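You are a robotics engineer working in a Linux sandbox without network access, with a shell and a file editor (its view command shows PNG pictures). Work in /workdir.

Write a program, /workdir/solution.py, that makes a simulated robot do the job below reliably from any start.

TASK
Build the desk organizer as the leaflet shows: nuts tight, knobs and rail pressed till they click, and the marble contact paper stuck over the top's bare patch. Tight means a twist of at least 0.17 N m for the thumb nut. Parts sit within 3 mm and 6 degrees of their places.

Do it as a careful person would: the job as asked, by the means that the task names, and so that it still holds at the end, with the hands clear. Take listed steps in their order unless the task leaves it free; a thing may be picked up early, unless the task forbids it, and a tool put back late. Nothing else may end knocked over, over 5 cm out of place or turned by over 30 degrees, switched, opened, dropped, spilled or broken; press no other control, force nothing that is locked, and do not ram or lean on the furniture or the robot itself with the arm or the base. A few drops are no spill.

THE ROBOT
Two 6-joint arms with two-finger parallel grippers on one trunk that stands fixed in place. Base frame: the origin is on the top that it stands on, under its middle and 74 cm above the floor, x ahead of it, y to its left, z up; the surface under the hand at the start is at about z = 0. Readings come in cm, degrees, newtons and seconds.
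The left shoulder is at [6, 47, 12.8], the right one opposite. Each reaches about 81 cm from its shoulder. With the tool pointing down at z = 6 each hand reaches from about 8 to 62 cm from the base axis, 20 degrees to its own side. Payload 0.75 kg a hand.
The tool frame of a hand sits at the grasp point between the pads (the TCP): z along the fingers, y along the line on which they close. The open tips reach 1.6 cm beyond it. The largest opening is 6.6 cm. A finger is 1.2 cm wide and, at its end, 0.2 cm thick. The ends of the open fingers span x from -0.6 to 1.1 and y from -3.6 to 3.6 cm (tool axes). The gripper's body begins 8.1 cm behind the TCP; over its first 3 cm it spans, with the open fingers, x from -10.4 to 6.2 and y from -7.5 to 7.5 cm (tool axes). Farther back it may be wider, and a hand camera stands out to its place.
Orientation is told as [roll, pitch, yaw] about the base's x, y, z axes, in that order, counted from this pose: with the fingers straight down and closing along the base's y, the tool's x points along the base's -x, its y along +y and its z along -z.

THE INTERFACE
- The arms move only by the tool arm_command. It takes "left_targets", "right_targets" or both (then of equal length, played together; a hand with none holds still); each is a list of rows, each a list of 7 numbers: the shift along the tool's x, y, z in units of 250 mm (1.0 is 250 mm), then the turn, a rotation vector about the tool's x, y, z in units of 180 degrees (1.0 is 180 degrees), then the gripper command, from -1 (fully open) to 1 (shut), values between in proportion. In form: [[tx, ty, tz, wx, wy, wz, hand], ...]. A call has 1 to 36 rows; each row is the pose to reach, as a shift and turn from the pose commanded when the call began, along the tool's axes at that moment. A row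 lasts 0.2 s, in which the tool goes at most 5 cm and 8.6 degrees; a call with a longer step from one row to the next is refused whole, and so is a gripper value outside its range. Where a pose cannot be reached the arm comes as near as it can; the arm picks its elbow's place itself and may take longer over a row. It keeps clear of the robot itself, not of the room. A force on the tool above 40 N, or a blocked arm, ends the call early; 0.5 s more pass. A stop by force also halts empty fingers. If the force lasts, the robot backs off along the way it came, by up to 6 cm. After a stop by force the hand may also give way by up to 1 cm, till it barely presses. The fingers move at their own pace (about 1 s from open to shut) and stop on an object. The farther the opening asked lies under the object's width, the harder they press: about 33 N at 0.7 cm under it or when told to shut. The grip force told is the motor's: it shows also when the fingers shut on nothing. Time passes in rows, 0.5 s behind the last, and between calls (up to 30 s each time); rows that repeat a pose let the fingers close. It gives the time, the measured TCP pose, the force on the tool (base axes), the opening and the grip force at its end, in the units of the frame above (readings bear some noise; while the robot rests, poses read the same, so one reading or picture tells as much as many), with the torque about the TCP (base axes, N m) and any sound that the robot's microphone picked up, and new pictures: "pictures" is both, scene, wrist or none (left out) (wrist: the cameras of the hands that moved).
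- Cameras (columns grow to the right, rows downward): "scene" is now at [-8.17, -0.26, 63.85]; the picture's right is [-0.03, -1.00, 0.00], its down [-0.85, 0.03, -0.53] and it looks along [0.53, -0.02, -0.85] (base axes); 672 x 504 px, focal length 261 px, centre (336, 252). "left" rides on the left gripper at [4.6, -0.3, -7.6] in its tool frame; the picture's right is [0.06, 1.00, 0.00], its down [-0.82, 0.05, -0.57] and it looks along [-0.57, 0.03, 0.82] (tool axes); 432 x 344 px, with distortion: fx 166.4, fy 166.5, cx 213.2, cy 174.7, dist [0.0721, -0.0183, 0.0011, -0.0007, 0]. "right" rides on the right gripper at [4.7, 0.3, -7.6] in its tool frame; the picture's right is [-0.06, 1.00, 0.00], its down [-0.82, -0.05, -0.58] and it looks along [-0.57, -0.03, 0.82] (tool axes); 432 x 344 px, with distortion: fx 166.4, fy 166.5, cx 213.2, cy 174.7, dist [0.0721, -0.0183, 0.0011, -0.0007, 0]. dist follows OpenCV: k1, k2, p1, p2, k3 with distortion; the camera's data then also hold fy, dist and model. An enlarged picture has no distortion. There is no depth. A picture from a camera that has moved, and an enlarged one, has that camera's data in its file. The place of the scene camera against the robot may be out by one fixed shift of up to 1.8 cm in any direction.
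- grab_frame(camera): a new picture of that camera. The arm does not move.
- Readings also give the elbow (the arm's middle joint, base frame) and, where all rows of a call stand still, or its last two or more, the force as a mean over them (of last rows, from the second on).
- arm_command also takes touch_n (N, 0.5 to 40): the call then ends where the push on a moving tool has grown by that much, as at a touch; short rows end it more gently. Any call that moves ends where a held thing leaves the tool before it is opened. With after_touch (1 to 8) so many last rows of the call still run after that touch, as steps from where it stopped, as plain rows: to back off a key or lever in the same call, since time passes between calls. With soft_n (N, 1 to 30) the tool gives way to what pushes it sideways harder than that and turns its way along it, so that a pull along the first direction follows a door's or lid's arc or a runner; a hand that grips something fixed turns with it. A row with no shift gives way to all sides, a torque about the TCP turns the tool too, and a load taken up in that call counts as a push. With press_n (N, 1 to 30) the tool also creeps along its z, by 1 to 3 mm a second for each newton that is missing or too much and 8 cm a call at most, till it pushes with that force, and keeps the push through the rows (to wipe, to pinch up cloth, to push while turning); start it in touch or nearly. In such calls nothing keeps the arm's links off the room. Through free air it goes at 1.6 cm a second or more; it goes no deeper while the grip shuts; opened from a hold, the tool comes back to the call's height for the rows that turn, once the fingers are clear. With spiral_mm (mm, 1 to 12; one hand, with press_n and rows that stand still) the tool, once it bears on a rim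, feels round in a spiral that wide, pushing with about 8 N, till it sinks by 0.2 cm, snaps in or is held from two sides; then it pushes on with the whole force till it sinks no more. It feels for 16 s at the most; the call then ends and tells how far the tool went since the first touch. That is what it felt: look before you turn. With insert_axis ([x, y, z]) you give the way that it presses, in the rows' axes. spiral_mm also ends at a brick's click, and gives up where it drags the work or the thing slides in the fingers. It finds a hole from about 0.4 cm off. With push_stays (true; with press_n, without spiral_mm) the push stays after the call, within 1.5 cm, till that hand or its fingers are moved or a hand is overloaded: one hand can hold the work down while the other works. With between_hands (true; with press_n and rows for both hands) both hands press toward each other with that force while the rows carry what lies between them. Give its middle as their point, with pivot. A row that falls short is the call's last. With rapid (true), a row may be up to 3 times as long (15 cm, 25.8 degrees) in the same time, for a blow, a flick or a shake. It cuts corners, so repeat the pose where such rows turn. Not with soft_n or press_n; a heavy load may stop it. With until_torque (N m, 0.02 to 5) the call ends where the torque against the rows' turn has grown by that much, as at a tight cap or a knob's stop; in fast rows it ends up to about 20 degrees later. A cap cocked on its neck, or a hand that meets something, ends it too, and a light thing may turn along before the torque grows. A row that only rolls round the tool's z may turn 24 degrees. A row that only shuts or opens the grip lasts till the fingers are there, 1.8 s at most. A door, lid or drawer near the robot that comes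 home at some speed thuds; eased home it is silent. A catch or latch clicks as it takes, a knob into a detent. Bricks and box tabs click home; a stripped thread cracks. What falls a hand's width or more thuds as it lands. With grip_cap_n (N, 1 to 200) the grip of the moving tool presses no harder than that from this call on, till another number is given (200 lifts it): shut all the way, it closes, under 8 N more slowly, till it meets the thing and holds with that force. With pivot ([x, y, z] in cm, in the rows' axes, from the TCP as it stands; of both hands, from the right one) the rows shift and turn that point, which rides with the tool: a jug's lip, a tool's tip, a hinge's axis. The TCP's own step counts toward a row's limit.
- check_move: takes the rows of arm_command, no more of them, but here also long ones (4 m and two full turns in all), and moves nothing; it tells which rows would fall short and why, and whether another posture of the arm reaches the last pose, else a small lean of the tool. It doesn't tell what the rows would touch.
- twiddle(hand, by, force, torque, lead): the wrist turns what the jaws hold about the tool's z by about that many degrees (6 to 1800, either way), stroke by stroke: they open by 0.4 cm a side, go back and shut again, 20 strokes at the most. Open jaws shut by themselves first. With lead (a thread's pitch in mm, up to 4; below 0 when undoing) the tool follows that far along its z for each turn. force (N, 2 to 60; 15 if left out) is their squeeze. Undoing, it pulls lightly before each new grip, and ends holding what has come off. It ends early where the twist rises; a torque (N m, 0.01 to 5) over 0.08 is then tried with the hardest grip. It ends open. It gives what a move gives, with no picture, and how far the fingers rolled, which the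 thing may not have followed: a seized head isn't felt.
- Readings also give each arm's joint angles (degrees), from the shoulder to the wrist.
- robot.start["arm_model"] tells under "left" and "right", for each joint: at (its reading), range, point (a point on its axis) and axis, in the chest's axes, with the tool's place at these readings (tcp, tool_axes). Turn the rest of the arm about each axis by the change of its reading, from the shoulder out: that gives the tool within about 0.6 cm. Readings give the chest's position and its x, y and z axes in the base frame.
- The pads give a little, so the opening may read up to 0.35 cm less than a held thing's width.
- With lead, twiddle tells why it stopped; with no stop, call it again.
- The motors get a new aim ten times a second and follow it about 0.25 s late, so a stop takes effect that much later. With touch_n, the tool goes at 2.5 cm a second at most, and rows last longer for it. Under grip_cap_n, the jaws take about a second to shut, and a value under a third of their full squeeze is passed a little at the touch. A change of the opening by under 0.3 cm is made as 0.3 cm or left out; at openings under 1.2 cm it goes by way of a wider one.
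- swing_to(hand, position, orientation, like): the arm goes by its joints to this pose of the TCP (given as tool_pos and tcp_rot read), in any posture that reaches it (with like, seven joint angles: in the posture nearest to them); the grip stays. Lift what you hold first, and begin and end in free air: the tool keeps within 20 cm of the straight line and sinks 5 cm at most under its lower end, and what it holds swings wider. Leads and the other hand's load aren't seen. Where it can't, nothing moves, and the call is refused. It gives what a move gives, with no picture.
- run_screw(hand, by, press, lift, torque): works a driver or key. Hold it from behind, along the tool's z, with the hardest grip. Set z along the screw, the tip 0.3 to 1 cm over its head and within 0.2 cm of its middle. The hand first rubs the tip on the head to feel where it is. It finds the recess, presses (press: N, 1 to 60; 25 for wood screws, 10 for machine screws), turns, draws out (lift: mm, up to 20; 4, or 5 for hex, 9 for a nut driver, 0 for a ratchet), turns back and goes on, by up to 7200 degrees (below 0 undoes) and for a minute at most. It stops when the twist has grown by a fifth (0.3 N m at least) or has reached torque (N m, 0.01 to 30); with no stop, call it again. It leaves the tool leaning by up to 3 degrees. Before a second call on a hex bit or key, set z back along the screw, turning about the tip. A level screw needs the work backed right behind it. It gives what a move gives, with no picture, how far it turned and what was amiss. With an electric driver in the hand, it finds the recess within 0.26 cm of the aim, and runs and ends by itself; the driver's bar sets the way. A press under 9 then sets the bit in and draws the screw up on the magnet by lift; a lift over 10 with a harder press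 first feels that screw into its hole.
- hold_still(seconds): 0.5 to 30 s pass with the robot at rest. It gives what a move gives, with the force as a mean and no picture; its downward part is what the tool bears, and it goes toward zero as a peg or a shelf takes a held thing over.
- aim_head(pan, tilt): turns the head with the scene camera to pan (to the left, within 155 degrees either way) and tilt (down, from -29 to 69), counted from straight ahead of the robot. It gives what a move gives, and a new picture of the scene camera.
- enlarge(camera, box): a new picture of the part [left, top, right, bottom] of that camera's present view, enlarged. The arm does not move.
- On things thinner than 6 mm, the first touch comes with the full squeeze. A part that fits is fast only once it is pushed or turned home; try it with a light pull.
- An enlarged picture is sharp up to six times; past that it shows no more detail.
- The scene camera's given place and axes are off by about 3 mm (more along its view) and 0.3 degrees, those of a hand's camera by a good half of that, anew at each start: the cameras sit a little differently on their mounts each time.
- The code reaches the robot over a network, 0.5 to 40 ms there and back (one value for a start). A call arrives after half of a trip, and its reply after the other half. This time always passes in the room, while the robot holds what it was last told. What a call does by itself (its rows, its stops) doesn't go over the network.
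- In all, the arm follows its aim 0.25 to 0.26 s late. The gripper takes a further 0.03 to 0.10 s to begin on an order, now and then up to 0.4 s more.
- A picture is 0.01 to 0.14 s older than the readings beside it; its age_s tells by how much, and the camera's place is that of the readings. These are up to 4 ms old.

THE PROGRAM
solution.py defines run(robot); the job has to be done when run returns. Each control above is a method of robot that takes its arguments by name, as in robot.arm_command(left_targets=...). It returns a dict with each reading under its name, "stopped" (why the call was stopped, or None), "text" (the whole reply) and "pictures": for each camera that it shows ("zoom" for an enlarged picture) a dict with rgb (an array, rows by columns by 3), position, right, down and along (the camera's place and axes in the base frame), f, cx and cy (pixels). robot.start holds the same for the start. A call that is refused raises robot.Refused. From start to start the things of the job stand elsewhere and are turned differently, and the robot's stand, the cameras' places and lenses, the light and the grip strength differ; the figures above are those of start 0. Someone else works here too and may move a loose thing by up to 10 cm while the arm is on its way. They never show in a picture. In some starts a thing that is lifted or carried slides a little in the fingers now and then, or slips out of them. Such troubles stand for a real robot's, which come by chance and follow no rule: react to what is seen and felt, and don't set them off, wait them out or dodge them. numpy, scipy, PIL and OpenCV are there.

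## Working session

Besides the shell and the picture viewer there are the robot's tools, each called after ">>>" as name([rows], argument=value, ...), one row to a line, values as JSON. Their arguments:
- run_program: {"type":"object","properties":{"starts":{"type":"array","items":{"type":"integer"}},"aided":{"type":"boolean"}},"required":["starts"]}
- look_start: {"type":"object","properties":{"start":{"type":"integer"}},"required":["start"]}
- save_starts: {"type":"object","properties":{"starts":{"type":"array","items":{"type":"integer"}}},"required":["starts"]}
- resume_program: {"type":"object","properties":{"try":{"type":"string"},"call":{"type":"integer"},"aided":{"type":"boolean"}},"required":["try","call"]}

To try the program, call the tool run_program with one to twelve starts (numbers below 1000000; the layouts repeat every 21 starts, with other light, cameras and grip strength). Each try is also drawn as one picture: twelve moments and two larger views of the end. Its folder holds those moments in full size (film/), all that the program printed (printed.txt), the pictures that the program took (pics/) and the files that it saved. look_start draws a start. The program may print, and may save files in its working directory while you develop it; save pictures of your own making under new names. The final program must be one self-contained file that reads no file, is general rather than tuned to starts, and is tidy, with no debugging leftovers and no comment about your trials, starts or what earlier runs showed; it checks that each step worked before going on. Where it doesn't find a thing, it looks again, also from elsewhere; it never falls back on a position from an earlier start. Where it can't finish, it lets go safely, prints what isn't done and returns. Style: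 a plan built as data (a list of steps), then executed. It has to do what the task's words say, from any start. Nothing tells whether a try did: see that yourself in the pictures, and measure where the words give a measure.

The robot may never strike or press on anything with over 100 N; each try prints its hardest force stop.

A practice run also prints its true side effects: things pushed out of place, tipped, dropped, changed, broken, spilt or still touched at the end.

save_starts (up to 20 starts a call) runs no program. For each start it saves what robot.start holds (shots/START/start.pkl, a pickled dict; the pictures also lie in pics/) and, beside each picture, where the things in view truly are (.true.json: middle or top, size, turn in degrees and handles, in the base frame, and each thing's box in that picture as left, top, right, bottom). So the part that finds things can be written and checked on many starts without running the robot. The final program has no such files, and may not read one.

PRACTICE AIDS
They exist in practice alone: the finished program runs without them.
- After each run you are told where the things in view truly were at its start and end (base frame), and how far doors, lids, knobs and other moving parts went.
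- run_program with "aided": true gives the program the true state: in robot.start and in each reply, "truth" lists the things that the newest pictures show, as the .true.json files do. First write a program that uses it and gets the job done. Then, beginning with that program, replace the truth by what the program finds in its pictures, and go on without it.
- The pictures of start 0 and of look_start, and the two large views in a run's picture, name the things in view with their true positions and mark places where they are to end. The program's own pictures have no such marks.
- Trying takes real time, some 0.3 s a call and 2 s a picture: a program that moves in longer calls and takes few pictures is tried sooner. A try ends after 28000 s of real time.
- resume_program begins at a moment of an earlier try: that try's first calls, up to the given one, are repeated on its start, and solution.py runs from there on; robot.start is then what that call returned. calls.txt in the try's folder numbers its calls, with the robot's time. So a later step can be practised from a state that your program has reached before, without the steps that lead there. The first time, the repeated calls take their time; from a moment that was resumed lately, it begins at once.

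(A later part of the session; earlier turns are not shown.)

View /workdir/m.png

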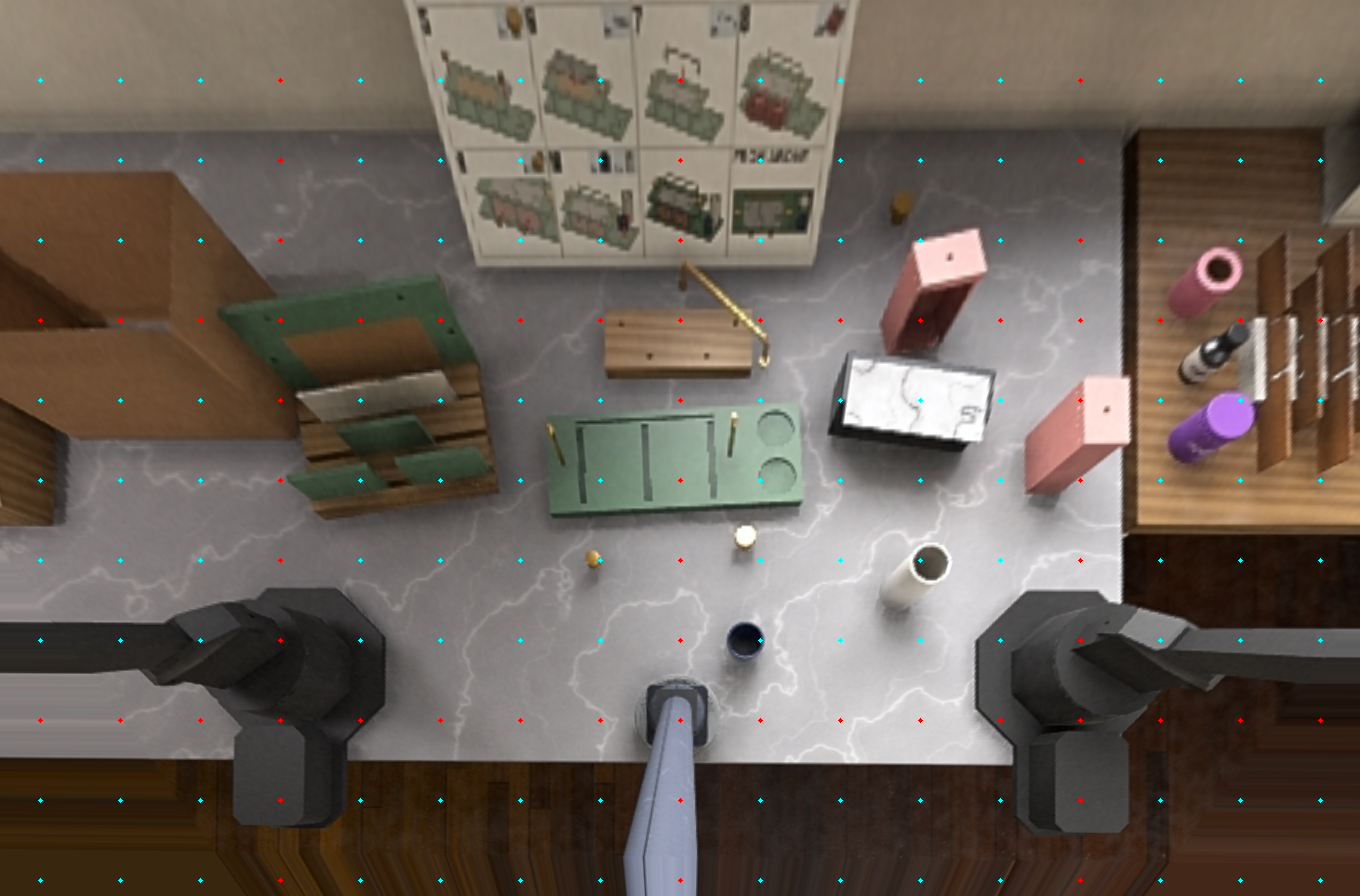

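```bash
cd /workdir; ls; ls src dev runs; wc -l src/* dev/*; cat src/a_geom.py
```

```text
dev
m.png
m1.png
m2.png
mont.py
pics
runs
shots
solution.py
src
start0
survey.py
dev:
__pycache__
cal1.pkl
cal1.py
cal2.py
cal2b.py
cal3.pkl
cal3.py
col.py
dims.py
dims2.py
fing.py
fing2.py
h.py
k.py
st.py
t.py
util.py
v1.py

runs:
002_start1
003_start0
004_start0
005_start0
005_start12
005_start2
006_start0
006_start12
006_start13
006_start2

src:
__pycache__
a_geom.py
b_vision.py
c_parts.py
d_arm.py
e_shop.py
      0 src/__pycache__
    176 src/a_geom.py
    251 src/b_vision.py
    117 src/c_parts.py
    219 src/d_arm.py
    252 src/e_shop.py
      0 dev/__pycache__
    860 dev/cal1.pkl
     37 dev/cal1.py
     29 dev/cal2.py
     29 dev/cal2b.py
    485 dev/cal3.pkl
     29 dev/cal3.py
     21 dev/col.py
     36 dev/dims.py
     28 dev/dims2.py
     16 dev/fing.py
     29 dev/fing2.py
     16 dev/h.py
     16 dev/k.py
     10 dev/st.py
     20 dev/t.py
     22 dev/util.py
      5 dev/v1.py
   2703 total
import itertools
from dataclasses import dataclass, field

import cv2
import numpy as np
from scipy.spatial.transform import Rotation

cv2.setNumThreads(1)

# ----------------------------------------------------------------------------
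# Geometry. Lengths are in cm, angles in degrees, poses are 4 x 4 matrices.
# ----------------------------------------------------------------------------

EX, EY, EZ = np.eye(3)
TOOL_DOWN = np.diag([-1.0, 1.0, -1.0, 1.0])
norm = np.linalg.norm


def unit(v):
    v = np.asarray(v, float)
    return v / np.maximum(norm(v, axis=-1, keepdims=True), 1e-12)


def wrap(angle, period=360.0):
    return (angle + period / 2) % period - period / 2


def rotation(rotvec):
    return cv2.Rodrigues(np.radians(np.asarray(rotvec, float)))[0]


def rotvec_of(matrix):
    skew = np.array([matrix[2, 1] - matrix[1, 2], matrix[0, 2] - matrix[2, 0], matrix[1, 0] - matrix[0, 1]]) / 2
    cosine = (matrix[0, 0] + matrix[1, 1] + matrix[2, 2] - 1) / 2
    if cosine < -0.9:
        return Rotation.from_matrix(matrix[:3, :3]).as_rotvec(degrees=True)
    sine = max(norm(skew), 1e-12)
    return skew * np.degrees(np.arctan2(sine, cosine)) / sine


def pose(position=(0, 0, 0), axes=None):
    out = np.eye(4)
    out[:3, 3] = position
    if axes is not None:
        out[:3, :3] = axes[:3, :3]
    return out


def shift(x=0.0, y=0.0, z=0.0):
    return pose((x, y, z))


def turn(axis, angle):
    return pose(axes=rotation(np.asarray(axis, float) * angle))


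def turn_about(point, axis, angle):
    return pose(point) @ turn(axis, angle) @ pose(-np.asarray(point, float))


def flat_pose(x, y, yaw, z=0.0):
    return shift(x, y, z) @ turn(EZ, yaw)


def frame(position, z_axis, y_axis):
    """The pose with this z axis and its y axis as near as can be to y_axis."""
    z = unit(z_axis)
    x = unit(np.cross(y_axis, z))
    return pose(position, np.column_stack([x, np.cross(z, x), z]))


def inv(T):
    return pose(-T[:3, :3].T @ T[:3, 3], T[:3, :3].T)


def apply(T, points):
    return np.asarray(points, float) @ T[:3, :3].T + T[:3, 3]


def yaw_of(T):
    return float(np.degrees(np.arctan2(T[1, 0], T[0, 0])))


def angle_between(a, b):
    return float(np.degrees(np.arccos(np.clip(unit(a) @ unit(b), -1, 1))))


def twist(six):
    """The pose of a shift and a rotation vector."""
    return pose(six[:3], rotation(six[3:]))


def twist_of(T):
    return np.concatenate([T[:3, 3], rotvec_of(T)])


def gap(A, B):
    """Distance and angle between two poses."""
    six = twist_of(inv(A) @ B)
    return float(norm(six[:3])), float(norm(six[3:]))


def blend(A, B, share):
    return A @ twist(share * twist_of(inv(A) @ B))


def lifted(T, height):
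    return shift(z=height) @ T


class Kinematics:
    """Forward and inverse kinematics of one arm, sized from the robot's own arm model."""

    JOINTS = [0, 1, 3, 4, 5, 6]

    def __init__(self, model, chest):
        points = np.array(model["point"], float)[self.JOINTS] + chest
        at = np.array(model["at"], float)[self.JOINTS]
        upper = points[2] - points[1]
        self.limits = np.array(model["range"], float)[self.JOINTS]
        self.sense = float(np.sign(model["axis"][0][2]))
        self.shoulder = points[1]
        self.upper = norm(upper)
        self.crank = np.degrees(np.arctan2(upper @ turn(EZ, self.sense * at[0])[:3, 0], upper[2])) - at[1]
        self.fore = norm(points[4] - points[2])
        self.hand = norm(np.array(model["tcp"]) + chest - points[4])

    def chain(self, q):
        """The tool's pose, and a point on each joint's axis and its direction."""
        waist = rotation(EZ * self.sense * q[0])
        fore = waist @ rotation(EY * (q[1] + q[2]))
        wrist = fore @ rotation(EZ * self.sense * q[3]) @ rotation(EY * q[4])
        elbow = self.shoulder + self.upper * (waist @ rotation(EY * (q[1] + self.crank)))[:, 2]
        centre = elbow + self.fore * fore[:, 2]
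        tool = pose(centre + self.hand * wrist[:, 2], wrist @ rotation(EZ * self.sense * q[5]))
        points = [self.shoulder, self.shoulder, elbow, centre, centre, centre]
        axes = [self.sense * EZ, waist[:, 1], waist[:, 1],
                self.sense * fore[:, 2], wrist[:, 1], self.sense * wrist[:, 2]]
        return tool, np.array(points), np.array(axes)

    def forward(self, q):
        return self.chain(q)[0]

    def jacobian(self, q):
        """Shift and turn of the tool, in base axes, for a degree at each joint."""
        tool, points, axes = self.chain(q)
        return np.vstack([np.radians(np.cross(axes, tool[:3, 3] - points)).T, axes.T])

    def postures(self, T, margin=0.0):
        """All sets of joint angles that reach a pose, at least margin inside their ranges."""
        reach = T[:3, 3] - self.hand * T[:3, 2] - self.shoulder
        bend = (reach @ reach - self.upper ** 2 - self.fore ** 2) / (2 * self.upper * self.fore)
        if abs(bend) >= 1:
            return []
        bend = np.arccos(bend)
        heading = np.degrees(np.arctan2(reach[1], reach[0]))
        lean = np.degrees(np.arctan2(np.hypot(reach[0], reach[1]), reach[2])
                          - np.arctan2(self.fore * np.sin(bend), self.upper + self.fore * np.cos(bend)))
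        bend = np.degrees(bend)
        W = (rotation(EZ * heading) @ rotation(EY * (lean + bend))).T @ T[:3, :3]
        roll, pitch, spin = np.degrees([np.arctan2(W[1, 2], W[0, 2]), np.arccos(np.clip(W[2, 2], -1, 1)),
                                        np.arctan2(W[2, 1], -W[2, 0])])
        found = []
        for flip in (0.0, 180.0):
            q = np.array([self.sense * heading, lean - self.crank, bend + self.crank,
                          self.sense * wrap(roll + flip), -pitch if flip else pitch, self.sense * wrap(spin + flip)])
            if self.slack(q) >= margin:
                found.append(q)
        return found

    def nearest(self, T, q, margin=-30.0):
        """The joint angles for a pose that lie nearest to q, or None."""
        return min(self.postures(T, margin), key=lambda p: norm(p - q), default=None)

    def slack(self, q):
        return float(np.minimum(q - self.limits[:, 0], self.limits[:, 1] - q).min())wc: src/__pycache__: Is a directory
wc: dev/__pycache__: Is a directory
```

```bash
cd /workdir; cat src/b_vision.py src/c_parts.py
```

```text
from a_geom import *


# ----------------------------------------------------------------------------
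# Seeing: pictures with their cameras, shapes made of edges, and the fit of one to the other.
# ----------------------------------------------------------------------------

def camera_pose(picture):
    axes = np.column_stack([picture["right"], picture["down"], picture["along"]])
    return pose(picture["position"], Rotation.from_matrix(axes).as_matrix())


class View:
    """A picture without distortion, and the pose of its camera as well as it is known."""

    def __init__(self, picture, camera, white=(1.0, 1.0, 1.0)):
        self.pose = camera
        self.f = float(picture["f"])
        self.centre = np.array([picture["cx"], picture["cy"]]) - 0.5
        self.rgb = picture["rgb"]
        if "dist" in picture:
            lens = np.array([[self.f, 0, self.centre[0]], [0, self.f, self.centre[1]], [0, 0, 1]])
            self.rgb = cv2.undistort(self.rgb, lens, np.asarray(picture["dist"], float))
        self.size = np.array(self.rgb.shape[1::-1])
        self.white = np.float32(white)
        self.masked = None
        self._log = None

    @property
    def log(self):
        """Logarithm of the white-balanced picture."""
        if self._log is None:
            self._log = np.log(cv2.GaussianBlur(self.rgb.astype(np.float32), (0, 0), 0.7) / self.white + 8)
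        return self._log

    def pixels(self, seen):
        """Pixels of points that are given in the camera's frame."""
        return self.centre + self.f * seen[..., :2] / np.maximum(seen[..., 2:], 0.2)

    def project(self, points):
        return self.pixels(apply(inv(self.pose), points))

    def rays(self, pixels):
        flat = (np.asarray(pixels, float) - self.centre) / self.f
        return np.concatenate([flat, np.ones_like(flat[..., :1])], axis=-1) @ self.pose[:3, :3].T

    def on_level(self, pixels, height):
        rays = self.rays(pixels)
        return self.pose[:3, 3] + rays * (height - self.pose[2, 3]) / np.minimum(rays[..., 2:], -1e-3)

    def holds(self, pixels, border=0):
        return np.all((pixels >= border) & (pixels <= self.size - 1 - border), axis=-1)


def sample(image, pixels):
    pixels = np.asarray(pixels, np.float32)
    grid = pixels.reshape(len(pixels), -1, 2)
    values = cv2.remap(image, grid, None, cv2.INTER_LINEAR, borderMode=cv2.BORDER_REPLICATE)
    return values.reshape(pixels.shape[:-1] + image.shape[2:])


def behind_boxes(points, eye, boxes):
    """Which points are hidden from the eye by any of the boxes (pose, half sizes)."""
    hidden = np.zeros(len(points), bool)
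    for place, half in boxes:
        back = inv(place)
        start = apply(back, eye)
        way = apply(back, points) - start
        way[np.abs(way) < 1e-9] = 1e-9
        a, b = (-half - start) / way, (half - start) / way
        enter, leave = np.minimum(a, b).max(axis=1), np.maximum(a, b).min(axis=1)
        hidden |= (enter < leave) & (leave > 0) & (enter < 1)
    return hidden


class Shape:
    """The edges by which a part is recognised, and the boxes by which it hides others."""

    def __init__(self, spacing=0.4):
        self.spacing = spacing
        self.rows = np.zeros((0, 4, 3))
        self.rods = []
        self.boxes = []

    def add(self, points, tangents, face_a, face_b):
        self.rows = np.concatenate([self.rows, np.stack(np.broadcast_arrays(points, tangents, face_a, face_b), 1)])
        return self

    def steps(self, length):
        count = max(2, int(round(length / self.spacing)))
        return ((np.arange(count) + 0.5) / count)[:, None]

    def line(self, a, b, face_a, face_b):
        a, b = np.array(a, float), np.array(b, float)
        return self.add(a + self.steps(norm(b - a)) * (b - a), unit(b - a), face_a, face_b)

    def rectangle(self, place, width, height):
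        """An outline that lies in a face, which looks along the z axis of place."""
        corners = apply(place, np.array([[-1, -1, 0], [1, -1, 0], [1, 1, 0], [-1, 1, 0]]) * [width / 2, height / 2, 0])
        for k in range(4):
            self.line(corners[k - 1], corners[k], place[:3, 2], place[:3, 2])
        return self

    def circle(self, place, radius, rim=False):
        """A circle in a face; a rim is also seen from the side."""
        angles = 2 * np.pi * self.steps(max(2 * np.pi * radius, 16 * self.spacing))
        out = np.cos(angles) * place[:3, 0] + np.sin(angles) * place[:3, 1]
        return self.add(place[:3, 3] + radius * out, np.cross(place[:3, 2], out), place[:3, 2],
                        out if rim else place[:3, 2])

    def rod(self, a, b, radius, end_radius=None):
        self.rods.append((np.array(a, float), np.array(b, float), radius, end_radius or radius))
        return self

    def solid(self, centre, size):
        self.boxes.append((pose(centre), np.array(size, float) / 2))
        return self

    def box(self, centre, size):
        half = np.diag(size) / 2
        for k, s, t in itertools.product(range(3), (-1, 1), (-1, 1)):
            middle = centre + s * half[k - 1] + t * half[k - 2]
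            self.line(middle - half[k], middle + half[k], s * unit(half[k - 1]), t * unit(half[k - 2]))
        return self.solid(centre, size)

    def blocks(self, place, margin=0.1):
        return [(place @ box, half + margin) for box, half in self.boxes]

    def outline(self, eye):
        """Points and tangents of the edges in sight, and the way out where an edge bounds the part."""
        points, tangents, face_a, face_b = self.rows.transpose(1, 0, 2)
        sight = unit(eye - points)
        a, b = (sight * face_a).sum(1), (sight * face_b).sum(1)
        keep = (np.maximum(a, b) > 0.02) & ((np.minimum(a, b) <= 0) | (np.minimum(a, b) > 0.08))
        outward = (face_a + face_b) * (np.minimum(a, b) <= 0)[:, None]
        parts = [(points[keep], tangents[keep], outward[keep])]
        for start, end, radius, end_radius in self.rods:
            axis, share = unit(end - start), self.steps(norm(end - start))
            across = eye - start - axis * (axis @ (eye - start))
            level = radius + (end_radius - radius) * (axis @ (eye - start)) / norm(end - start)
            near = level / max(norm(across), 1e-6)
            for side in (-1, 1) if abs(near) < 0.9 else ():
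                out = near * unit(across) + side * np.sqrt(1 - near ** 2) * np.cross(axis, unit(across))
                first, last = start + radius * out, end + end_radius * out
                parts.append(np.broadcast_arrays(first + share * (last - first), unit(last - first), out))
        points, tangents, outward = (np.concatenate(column) for column in zip(*parts))
        keep = ~behind_boxes(points, eye, self.blocks(np.eye(4), -0.02))
        return points[keep], tangents[keep], outward[keep]


@dataclass
class Sighting:
    """One shape in one view. place and camera give their poses from the numbers being fitted."""
    view: View
    shape: Shape
    place: object
    camera: object = None
    blocks: list = field(default_factory=list)
    colour: object = None
    weight: float = 1.0
    count: int = 0
    support: float = 0.0

    def relative(self, x):
        return inv(self.camera(x) if self.camera else self.view.pose) @ self.place(x)

    def search(self, x, reach):
        """Looks for edges across the outline, up to reach pixels to either side of it."""
        view, T = self.view, self.relative(x)
        eye = inv(T)[:3, 3]
        points, tangents, outward = self.shape.outline(eye)
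        seen = apply(T, points)
        pixels = view.pixels(seen)
        along = view.pixels(apply(T, points + 0.01 * tangents)) - pixels
        keep = view.holds(pixels, 4) & (seen[:, 2] > 1) & (norm(along, axis=1) > 0.002 * view.f / seen[:, 2])
        keep &= ~behind_boxes(apply(self.place(x), points), apply(self.place(x), eye), self.blocks)
        if view.masked is not None and keep.any():
            keep &= sample(view.masked, pixels) == 0
        self.points, self.origins, self.count = points[keep], pixels[keep], int(keep.sum())
        if not self.count:
            return
        along = unit(along[keep])
        self.normals = along[:, ::-1] * [1, -1]
        side = np.sign(((view.pixels(apply(T, self.points + 0.01 * outward[keep])) - self.origins)
                        * self.normals).sum(1).round(7))
        self.normals[side < 0] *= -1
        offsets = np.arange(-reach - 3, reach + 3.1, 0.5 if reach < 8 else 1.0)
        lines = self.origins[:, None] + offsets[:, None] * self.normals[:, None]
        profile = np.mean([sample(view.log, lines + k * along[:, None]) for k in (-1.5, 0, 1.5)], axis=0)
        slope = np.gradient(profile, offsets, axis=1)
        grey = slope.mean(axis=2, keepdims=True)
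        steep = np.sqrt(grey[..., 0] ** 2 + 3 * ((slope - grey) ** 2).sum(axis=2))
        before, after = np.roll(steep, 1, axis=1), np.roll(steep, -1, axis=1)
        strength = np.tanh(steep / 0.06) * (steep > 0.012) * (steep >= before) * (steep > after)
        strength *= (np.abs(offsets) <= reach) * (0.4 + 0.6 * steep / (steep.max(axis=1, keepdims=True) + 1e-9))
        if self.colour:
            match, step = self.colour(profile), int(2.5 / (offsets[1] - offsets[0]))
            inner, outer = np.roll(match, step, axis=1), np.roll(match, -step, axis=1)
            strength *= np.where(side[:, None] == 0, np.maximum(inner, outer), inner * (1 - 0.5 * outer))
        best = np.argsort(-strength, axis=1)[:, :5]
        peak = offsets + (offsets[1] - offsets[0]) * (before - after) / np.minimum(2 * (before + after - 2 * steep), -1e-9)
        self.offsets = np.clip(np.take_along_axis(peak, best, 1), -reach - 1, reach + 1)
        self.strength = np.take_along_axis(strength, best, 1)

    def equations(self, x, blur):
        """Normal equations that draw the outline to the nearest edges found."""
        if not self.count:
            self.support = 0.0
            return 0.0, 0.0

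        def across(numbers):
            return ((self.view.pixels(apply(self.relative(numbers), self.points)) - self.origins) * self.normals).sum(1)

        now = across(x)
        jacobian = np.column_stack([(across(x + step) - now) / 1e-3 for step in 1e-3 * np.eye(len(x))])
        misses = self.offsets - now[:, None]
        odds = self.strength * np.exp(-0.5 * (misses / blur) ** 2)
        self.miss = (odds ** 2 * misses).sum(1) / ((odds ** 2).sum(1) + 1e-30)
        self.trust = odds.max(1) / (odds.max(1) + 0.08)
        self.support = float(np.mean(self.trust > 0.4))
        weighted = jacobian * (self.weight * self.trust / (4 * blur ** 2))[:, None]
        return weighted.T @ jacobian, weighted.T @ self.miss


def fit(sightings, spread, reaches=(12, 5, 3), start=None):
    """The numbers, expected within spread of zero, at which the shapes lie on their edges; and how well they are known."""
    prior = np.diag(1 / np.square(np.asarray(spread, float)))
    x = np.zeros(len(prior)) if start is None else np.array(start, float)
    for reach in reaches:
        for sighting in sightings:
            sighting.search(x, reach)
        for blur in np.geomspace(0.6 * reach, max(0.25 * reach, 0.8), 4):
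            equations = [sighting.equations(x, blur) for sighting in sightings]
            information = sum(e[0] for e in equations) + 0 * prior
            x = x + np.linalg.solve(information + prior, sum(e[1] for e in equations) - prior @ x)
    return x, information


def best_shift(view, shape, place, reach, blocks=(), colour=None):
    """The shift in pixels that lays a shape's outline best on the picture's edges."""
    sighting = Sighting(view, shape, lambda x: place, blocks=list(blocks), colour=colour)
    sighting.search(np.zeros(1), int(1.42 * reach))
    if not sighting.count:
        return np.zeros(2)
    step = max(1.5, reach / 14)
    grid = np.arange(-reach, reach + 0.1, step)
    shifts = np.stack(np.meshgrid(grid, grid), -1).reshape(-1, 2)
    some = slice(None, None, 1 + sighting.count // 150)
    misses = sighting.offsets[some] - (shifts @ sighting.normals[some].T)[..., None]
    score = (sighting.strength[some] / (1 + (misses / (1.5 * step)) ** 2)).max(axis=2).sum(axis=1)
    return shifts[np.argmax(score)]
from b_vision import *


# ----------------------------------------------------------------------------
# The kit: colours, shapes, and where the leaflet puts each part.
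# The base's x runs towards the cups, its y towards the back.
# ----------------------------------------------------------------------------

def ramp(value, low, high):
    return np.clip((value - low) / (high - low), 0, 1)


def green(log):
    return ramp(np.minimum(log[..., 1] - log[..., 0], 1.3 * (log[..., 1] - log[..., 2])), 0.04, 0.12)


DECK = 1.2
SLOT_DEPTH = 0.6
MIDDLE = -3.4
STUD_X = 10.2
STUD_TOP = 8.4
ROOF = DECK - SLOT_DEPTH + 5.6 + 0.8
RAIL_Y = 4.6
PATCH_Y = -1.0
PEG = 0.6


def make_base():
    shape = Shape(0.5).box(np.array([0, 0, DECK / 2]), [31, 12, DECK])
    for k in (-1, 0, 1):
        shape.rectangle(shift(MIDDLE + 8 * k, -0.4, DECK), 0.85, 9.45)
    shape.rectangle(shift(MIDDLE, 4.9, DECK), 0.43, 16.85)
    for k in (-1, 1):
        shape.circle(shift(12.5, 2.9 * k, DECK), 2.25)
        x = MIDDLE + STUD_X * k
        shape.rod([x, 0, DECK + 0.3], [x, 0, STUD_TOP], 0.25).solid([x, 0, STUD_TOP / 2], [0.35, 0.35, STUD_TOP])
    return shape


def make_top():
    shape = Shape(0.5).box(np.zeros(3), [22.8, 11.6, 0.8]).rectangle(shift(0, PATCH_Y, 0.4), 15.0, 6.8)
    for k in (-1, 1):
        shape.circle(shift(STUD_X * k, 0, 0.4), 0.35).circle(shift(7 * k, RAIL_Y, 0.4), 0.3)
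    return shape


def make_drawer():
    """x across, y towards the open side, z out of the front."""
    shape = Shape(0.35).box(np.array([0, 0, 4.4]), [7, 4.7, 0.9]).box(np.array([0, -0.2, -0.45]), [7, 4.3, 8.8])
    return shape.circle(shift(z=4.85), 0.31).rectangle(frame([0, 1.95, -0.25], EY, EZ), 6.2, 8.4)


def lathe(shape, profile, x=0.0):
    """Adds round pieces (bottom, top, radius) on an upright axis."""
    for low, high, radius in profile:
        shape.rod([x, 0, low], [x, 0, high], radius)
        shape.circle(shift(x, 0, high), radius, rim=True).circle(shift(x, 0, low) @ TOOL_DOWN, radius, rim=True)
        for yaw in (0, 45, 90, 135):
            shape.boxes.append((flat_pose(x, 0, yaw, (low + high) / 2),
                                np.array([0.92 * radius, 0.38 * radius, (high - low) / 2])))
    return shape


def make_cup(height):
    return lathe(Shape(0.3), [(0, height, 2.2)]).circle(shift(z=height), 1.9)


def make_rail():
    shape = Shape(0.2).rod([-6.2, 0, 3.8], [6.2, 0, 3.8], 0.3).solid([0, 0, 3.8], [14, 0.42, 0.42])
    for x in (-7, 7):
        shape.rod([x, 0, 0.9], [x, 0, 3.1], 0.3).solid([x, 0, 2.3], [0.42, 0.42, 3])
        lathe(shape, [(0, PEG, 0.27), (PEG, 0.85, 0.55)], x)
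    return shape


def make_fingers():
    shape = Shape(0.12)
    for s in (-1, 1):
        low, high = (-0.1, 3.307 * s, 1.6), (0.815, 3.307 * s, 1.6)
        shape.line(low, high, -s * EY, EZ).line(low, (-1.3, 3.63 * s, -1.5), -s * EY, np.array([-0.9, 0, 0.4]))
        shape.line((0.815, 3.507 * s, 1.6), (1.206, 4.6 * s, -0.5), EX, np.array([0, 0.8 * s, 0.6]))
    return shape


SHAPES = {
    "base": make_base(),
    "upright": Shape(0.3).box(np.zeros(3), [9.4, 0.8, 5.6]),
    "back": Shape(0.3).box(np.zeros(3), [16.8, 0.4, 5.6]),
    "top": make_top(),
    "nut": lathe(Shape(0.15), [(0, 1.0, 0.8), (1.05, 2.05, 1.22)]),
    "paper": Shape(0.4).rectangle(np.eye(4), 15.6, 7.4).solid([0, 0, -0.03], [15.6, 7.4, 0.06]),
    "rail": make_rail(),
    "drawer": make_drawer(),
    "knob": lathe(Shape(0.12), [(0, PEG, 0.27), (PEG, 0.8, 0.62), (1.45, 2.53, 0.87)]),
    "tall cup": make_cup(9.0),
    "short cup": make_cup(4.5),
    "rack": Shape(0.6).box(np.array([0, -6.8, 1.15]), [22.8, 17.2, 2.3]),
    "stand": Shape(0.5).box(np.array([0, 0, 3.0]), [16.8, 5.6, 6.0]),
    "block": Shape(0.5).box(np.array([0, 0, 0.9]), [17.0, 7.0, 1.8]),
}
FINGERS = make_fingers()


@dataclass(eq=False)
class Part:
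    """A thing on the desk. It lies at pose, or sits at seat on the base, or is held at grasp in a hand."""
    kind: str
    pose: np.ndarray
    seat: np.ndarray = None
    grasp: np.ndarray = None

    @property
    def shape(self):
        return SHAPES[self.kind]

    def corners(self, place=None):
        return apply(self.pose if place is None else place, self.shape.rows[::3, 0])
```

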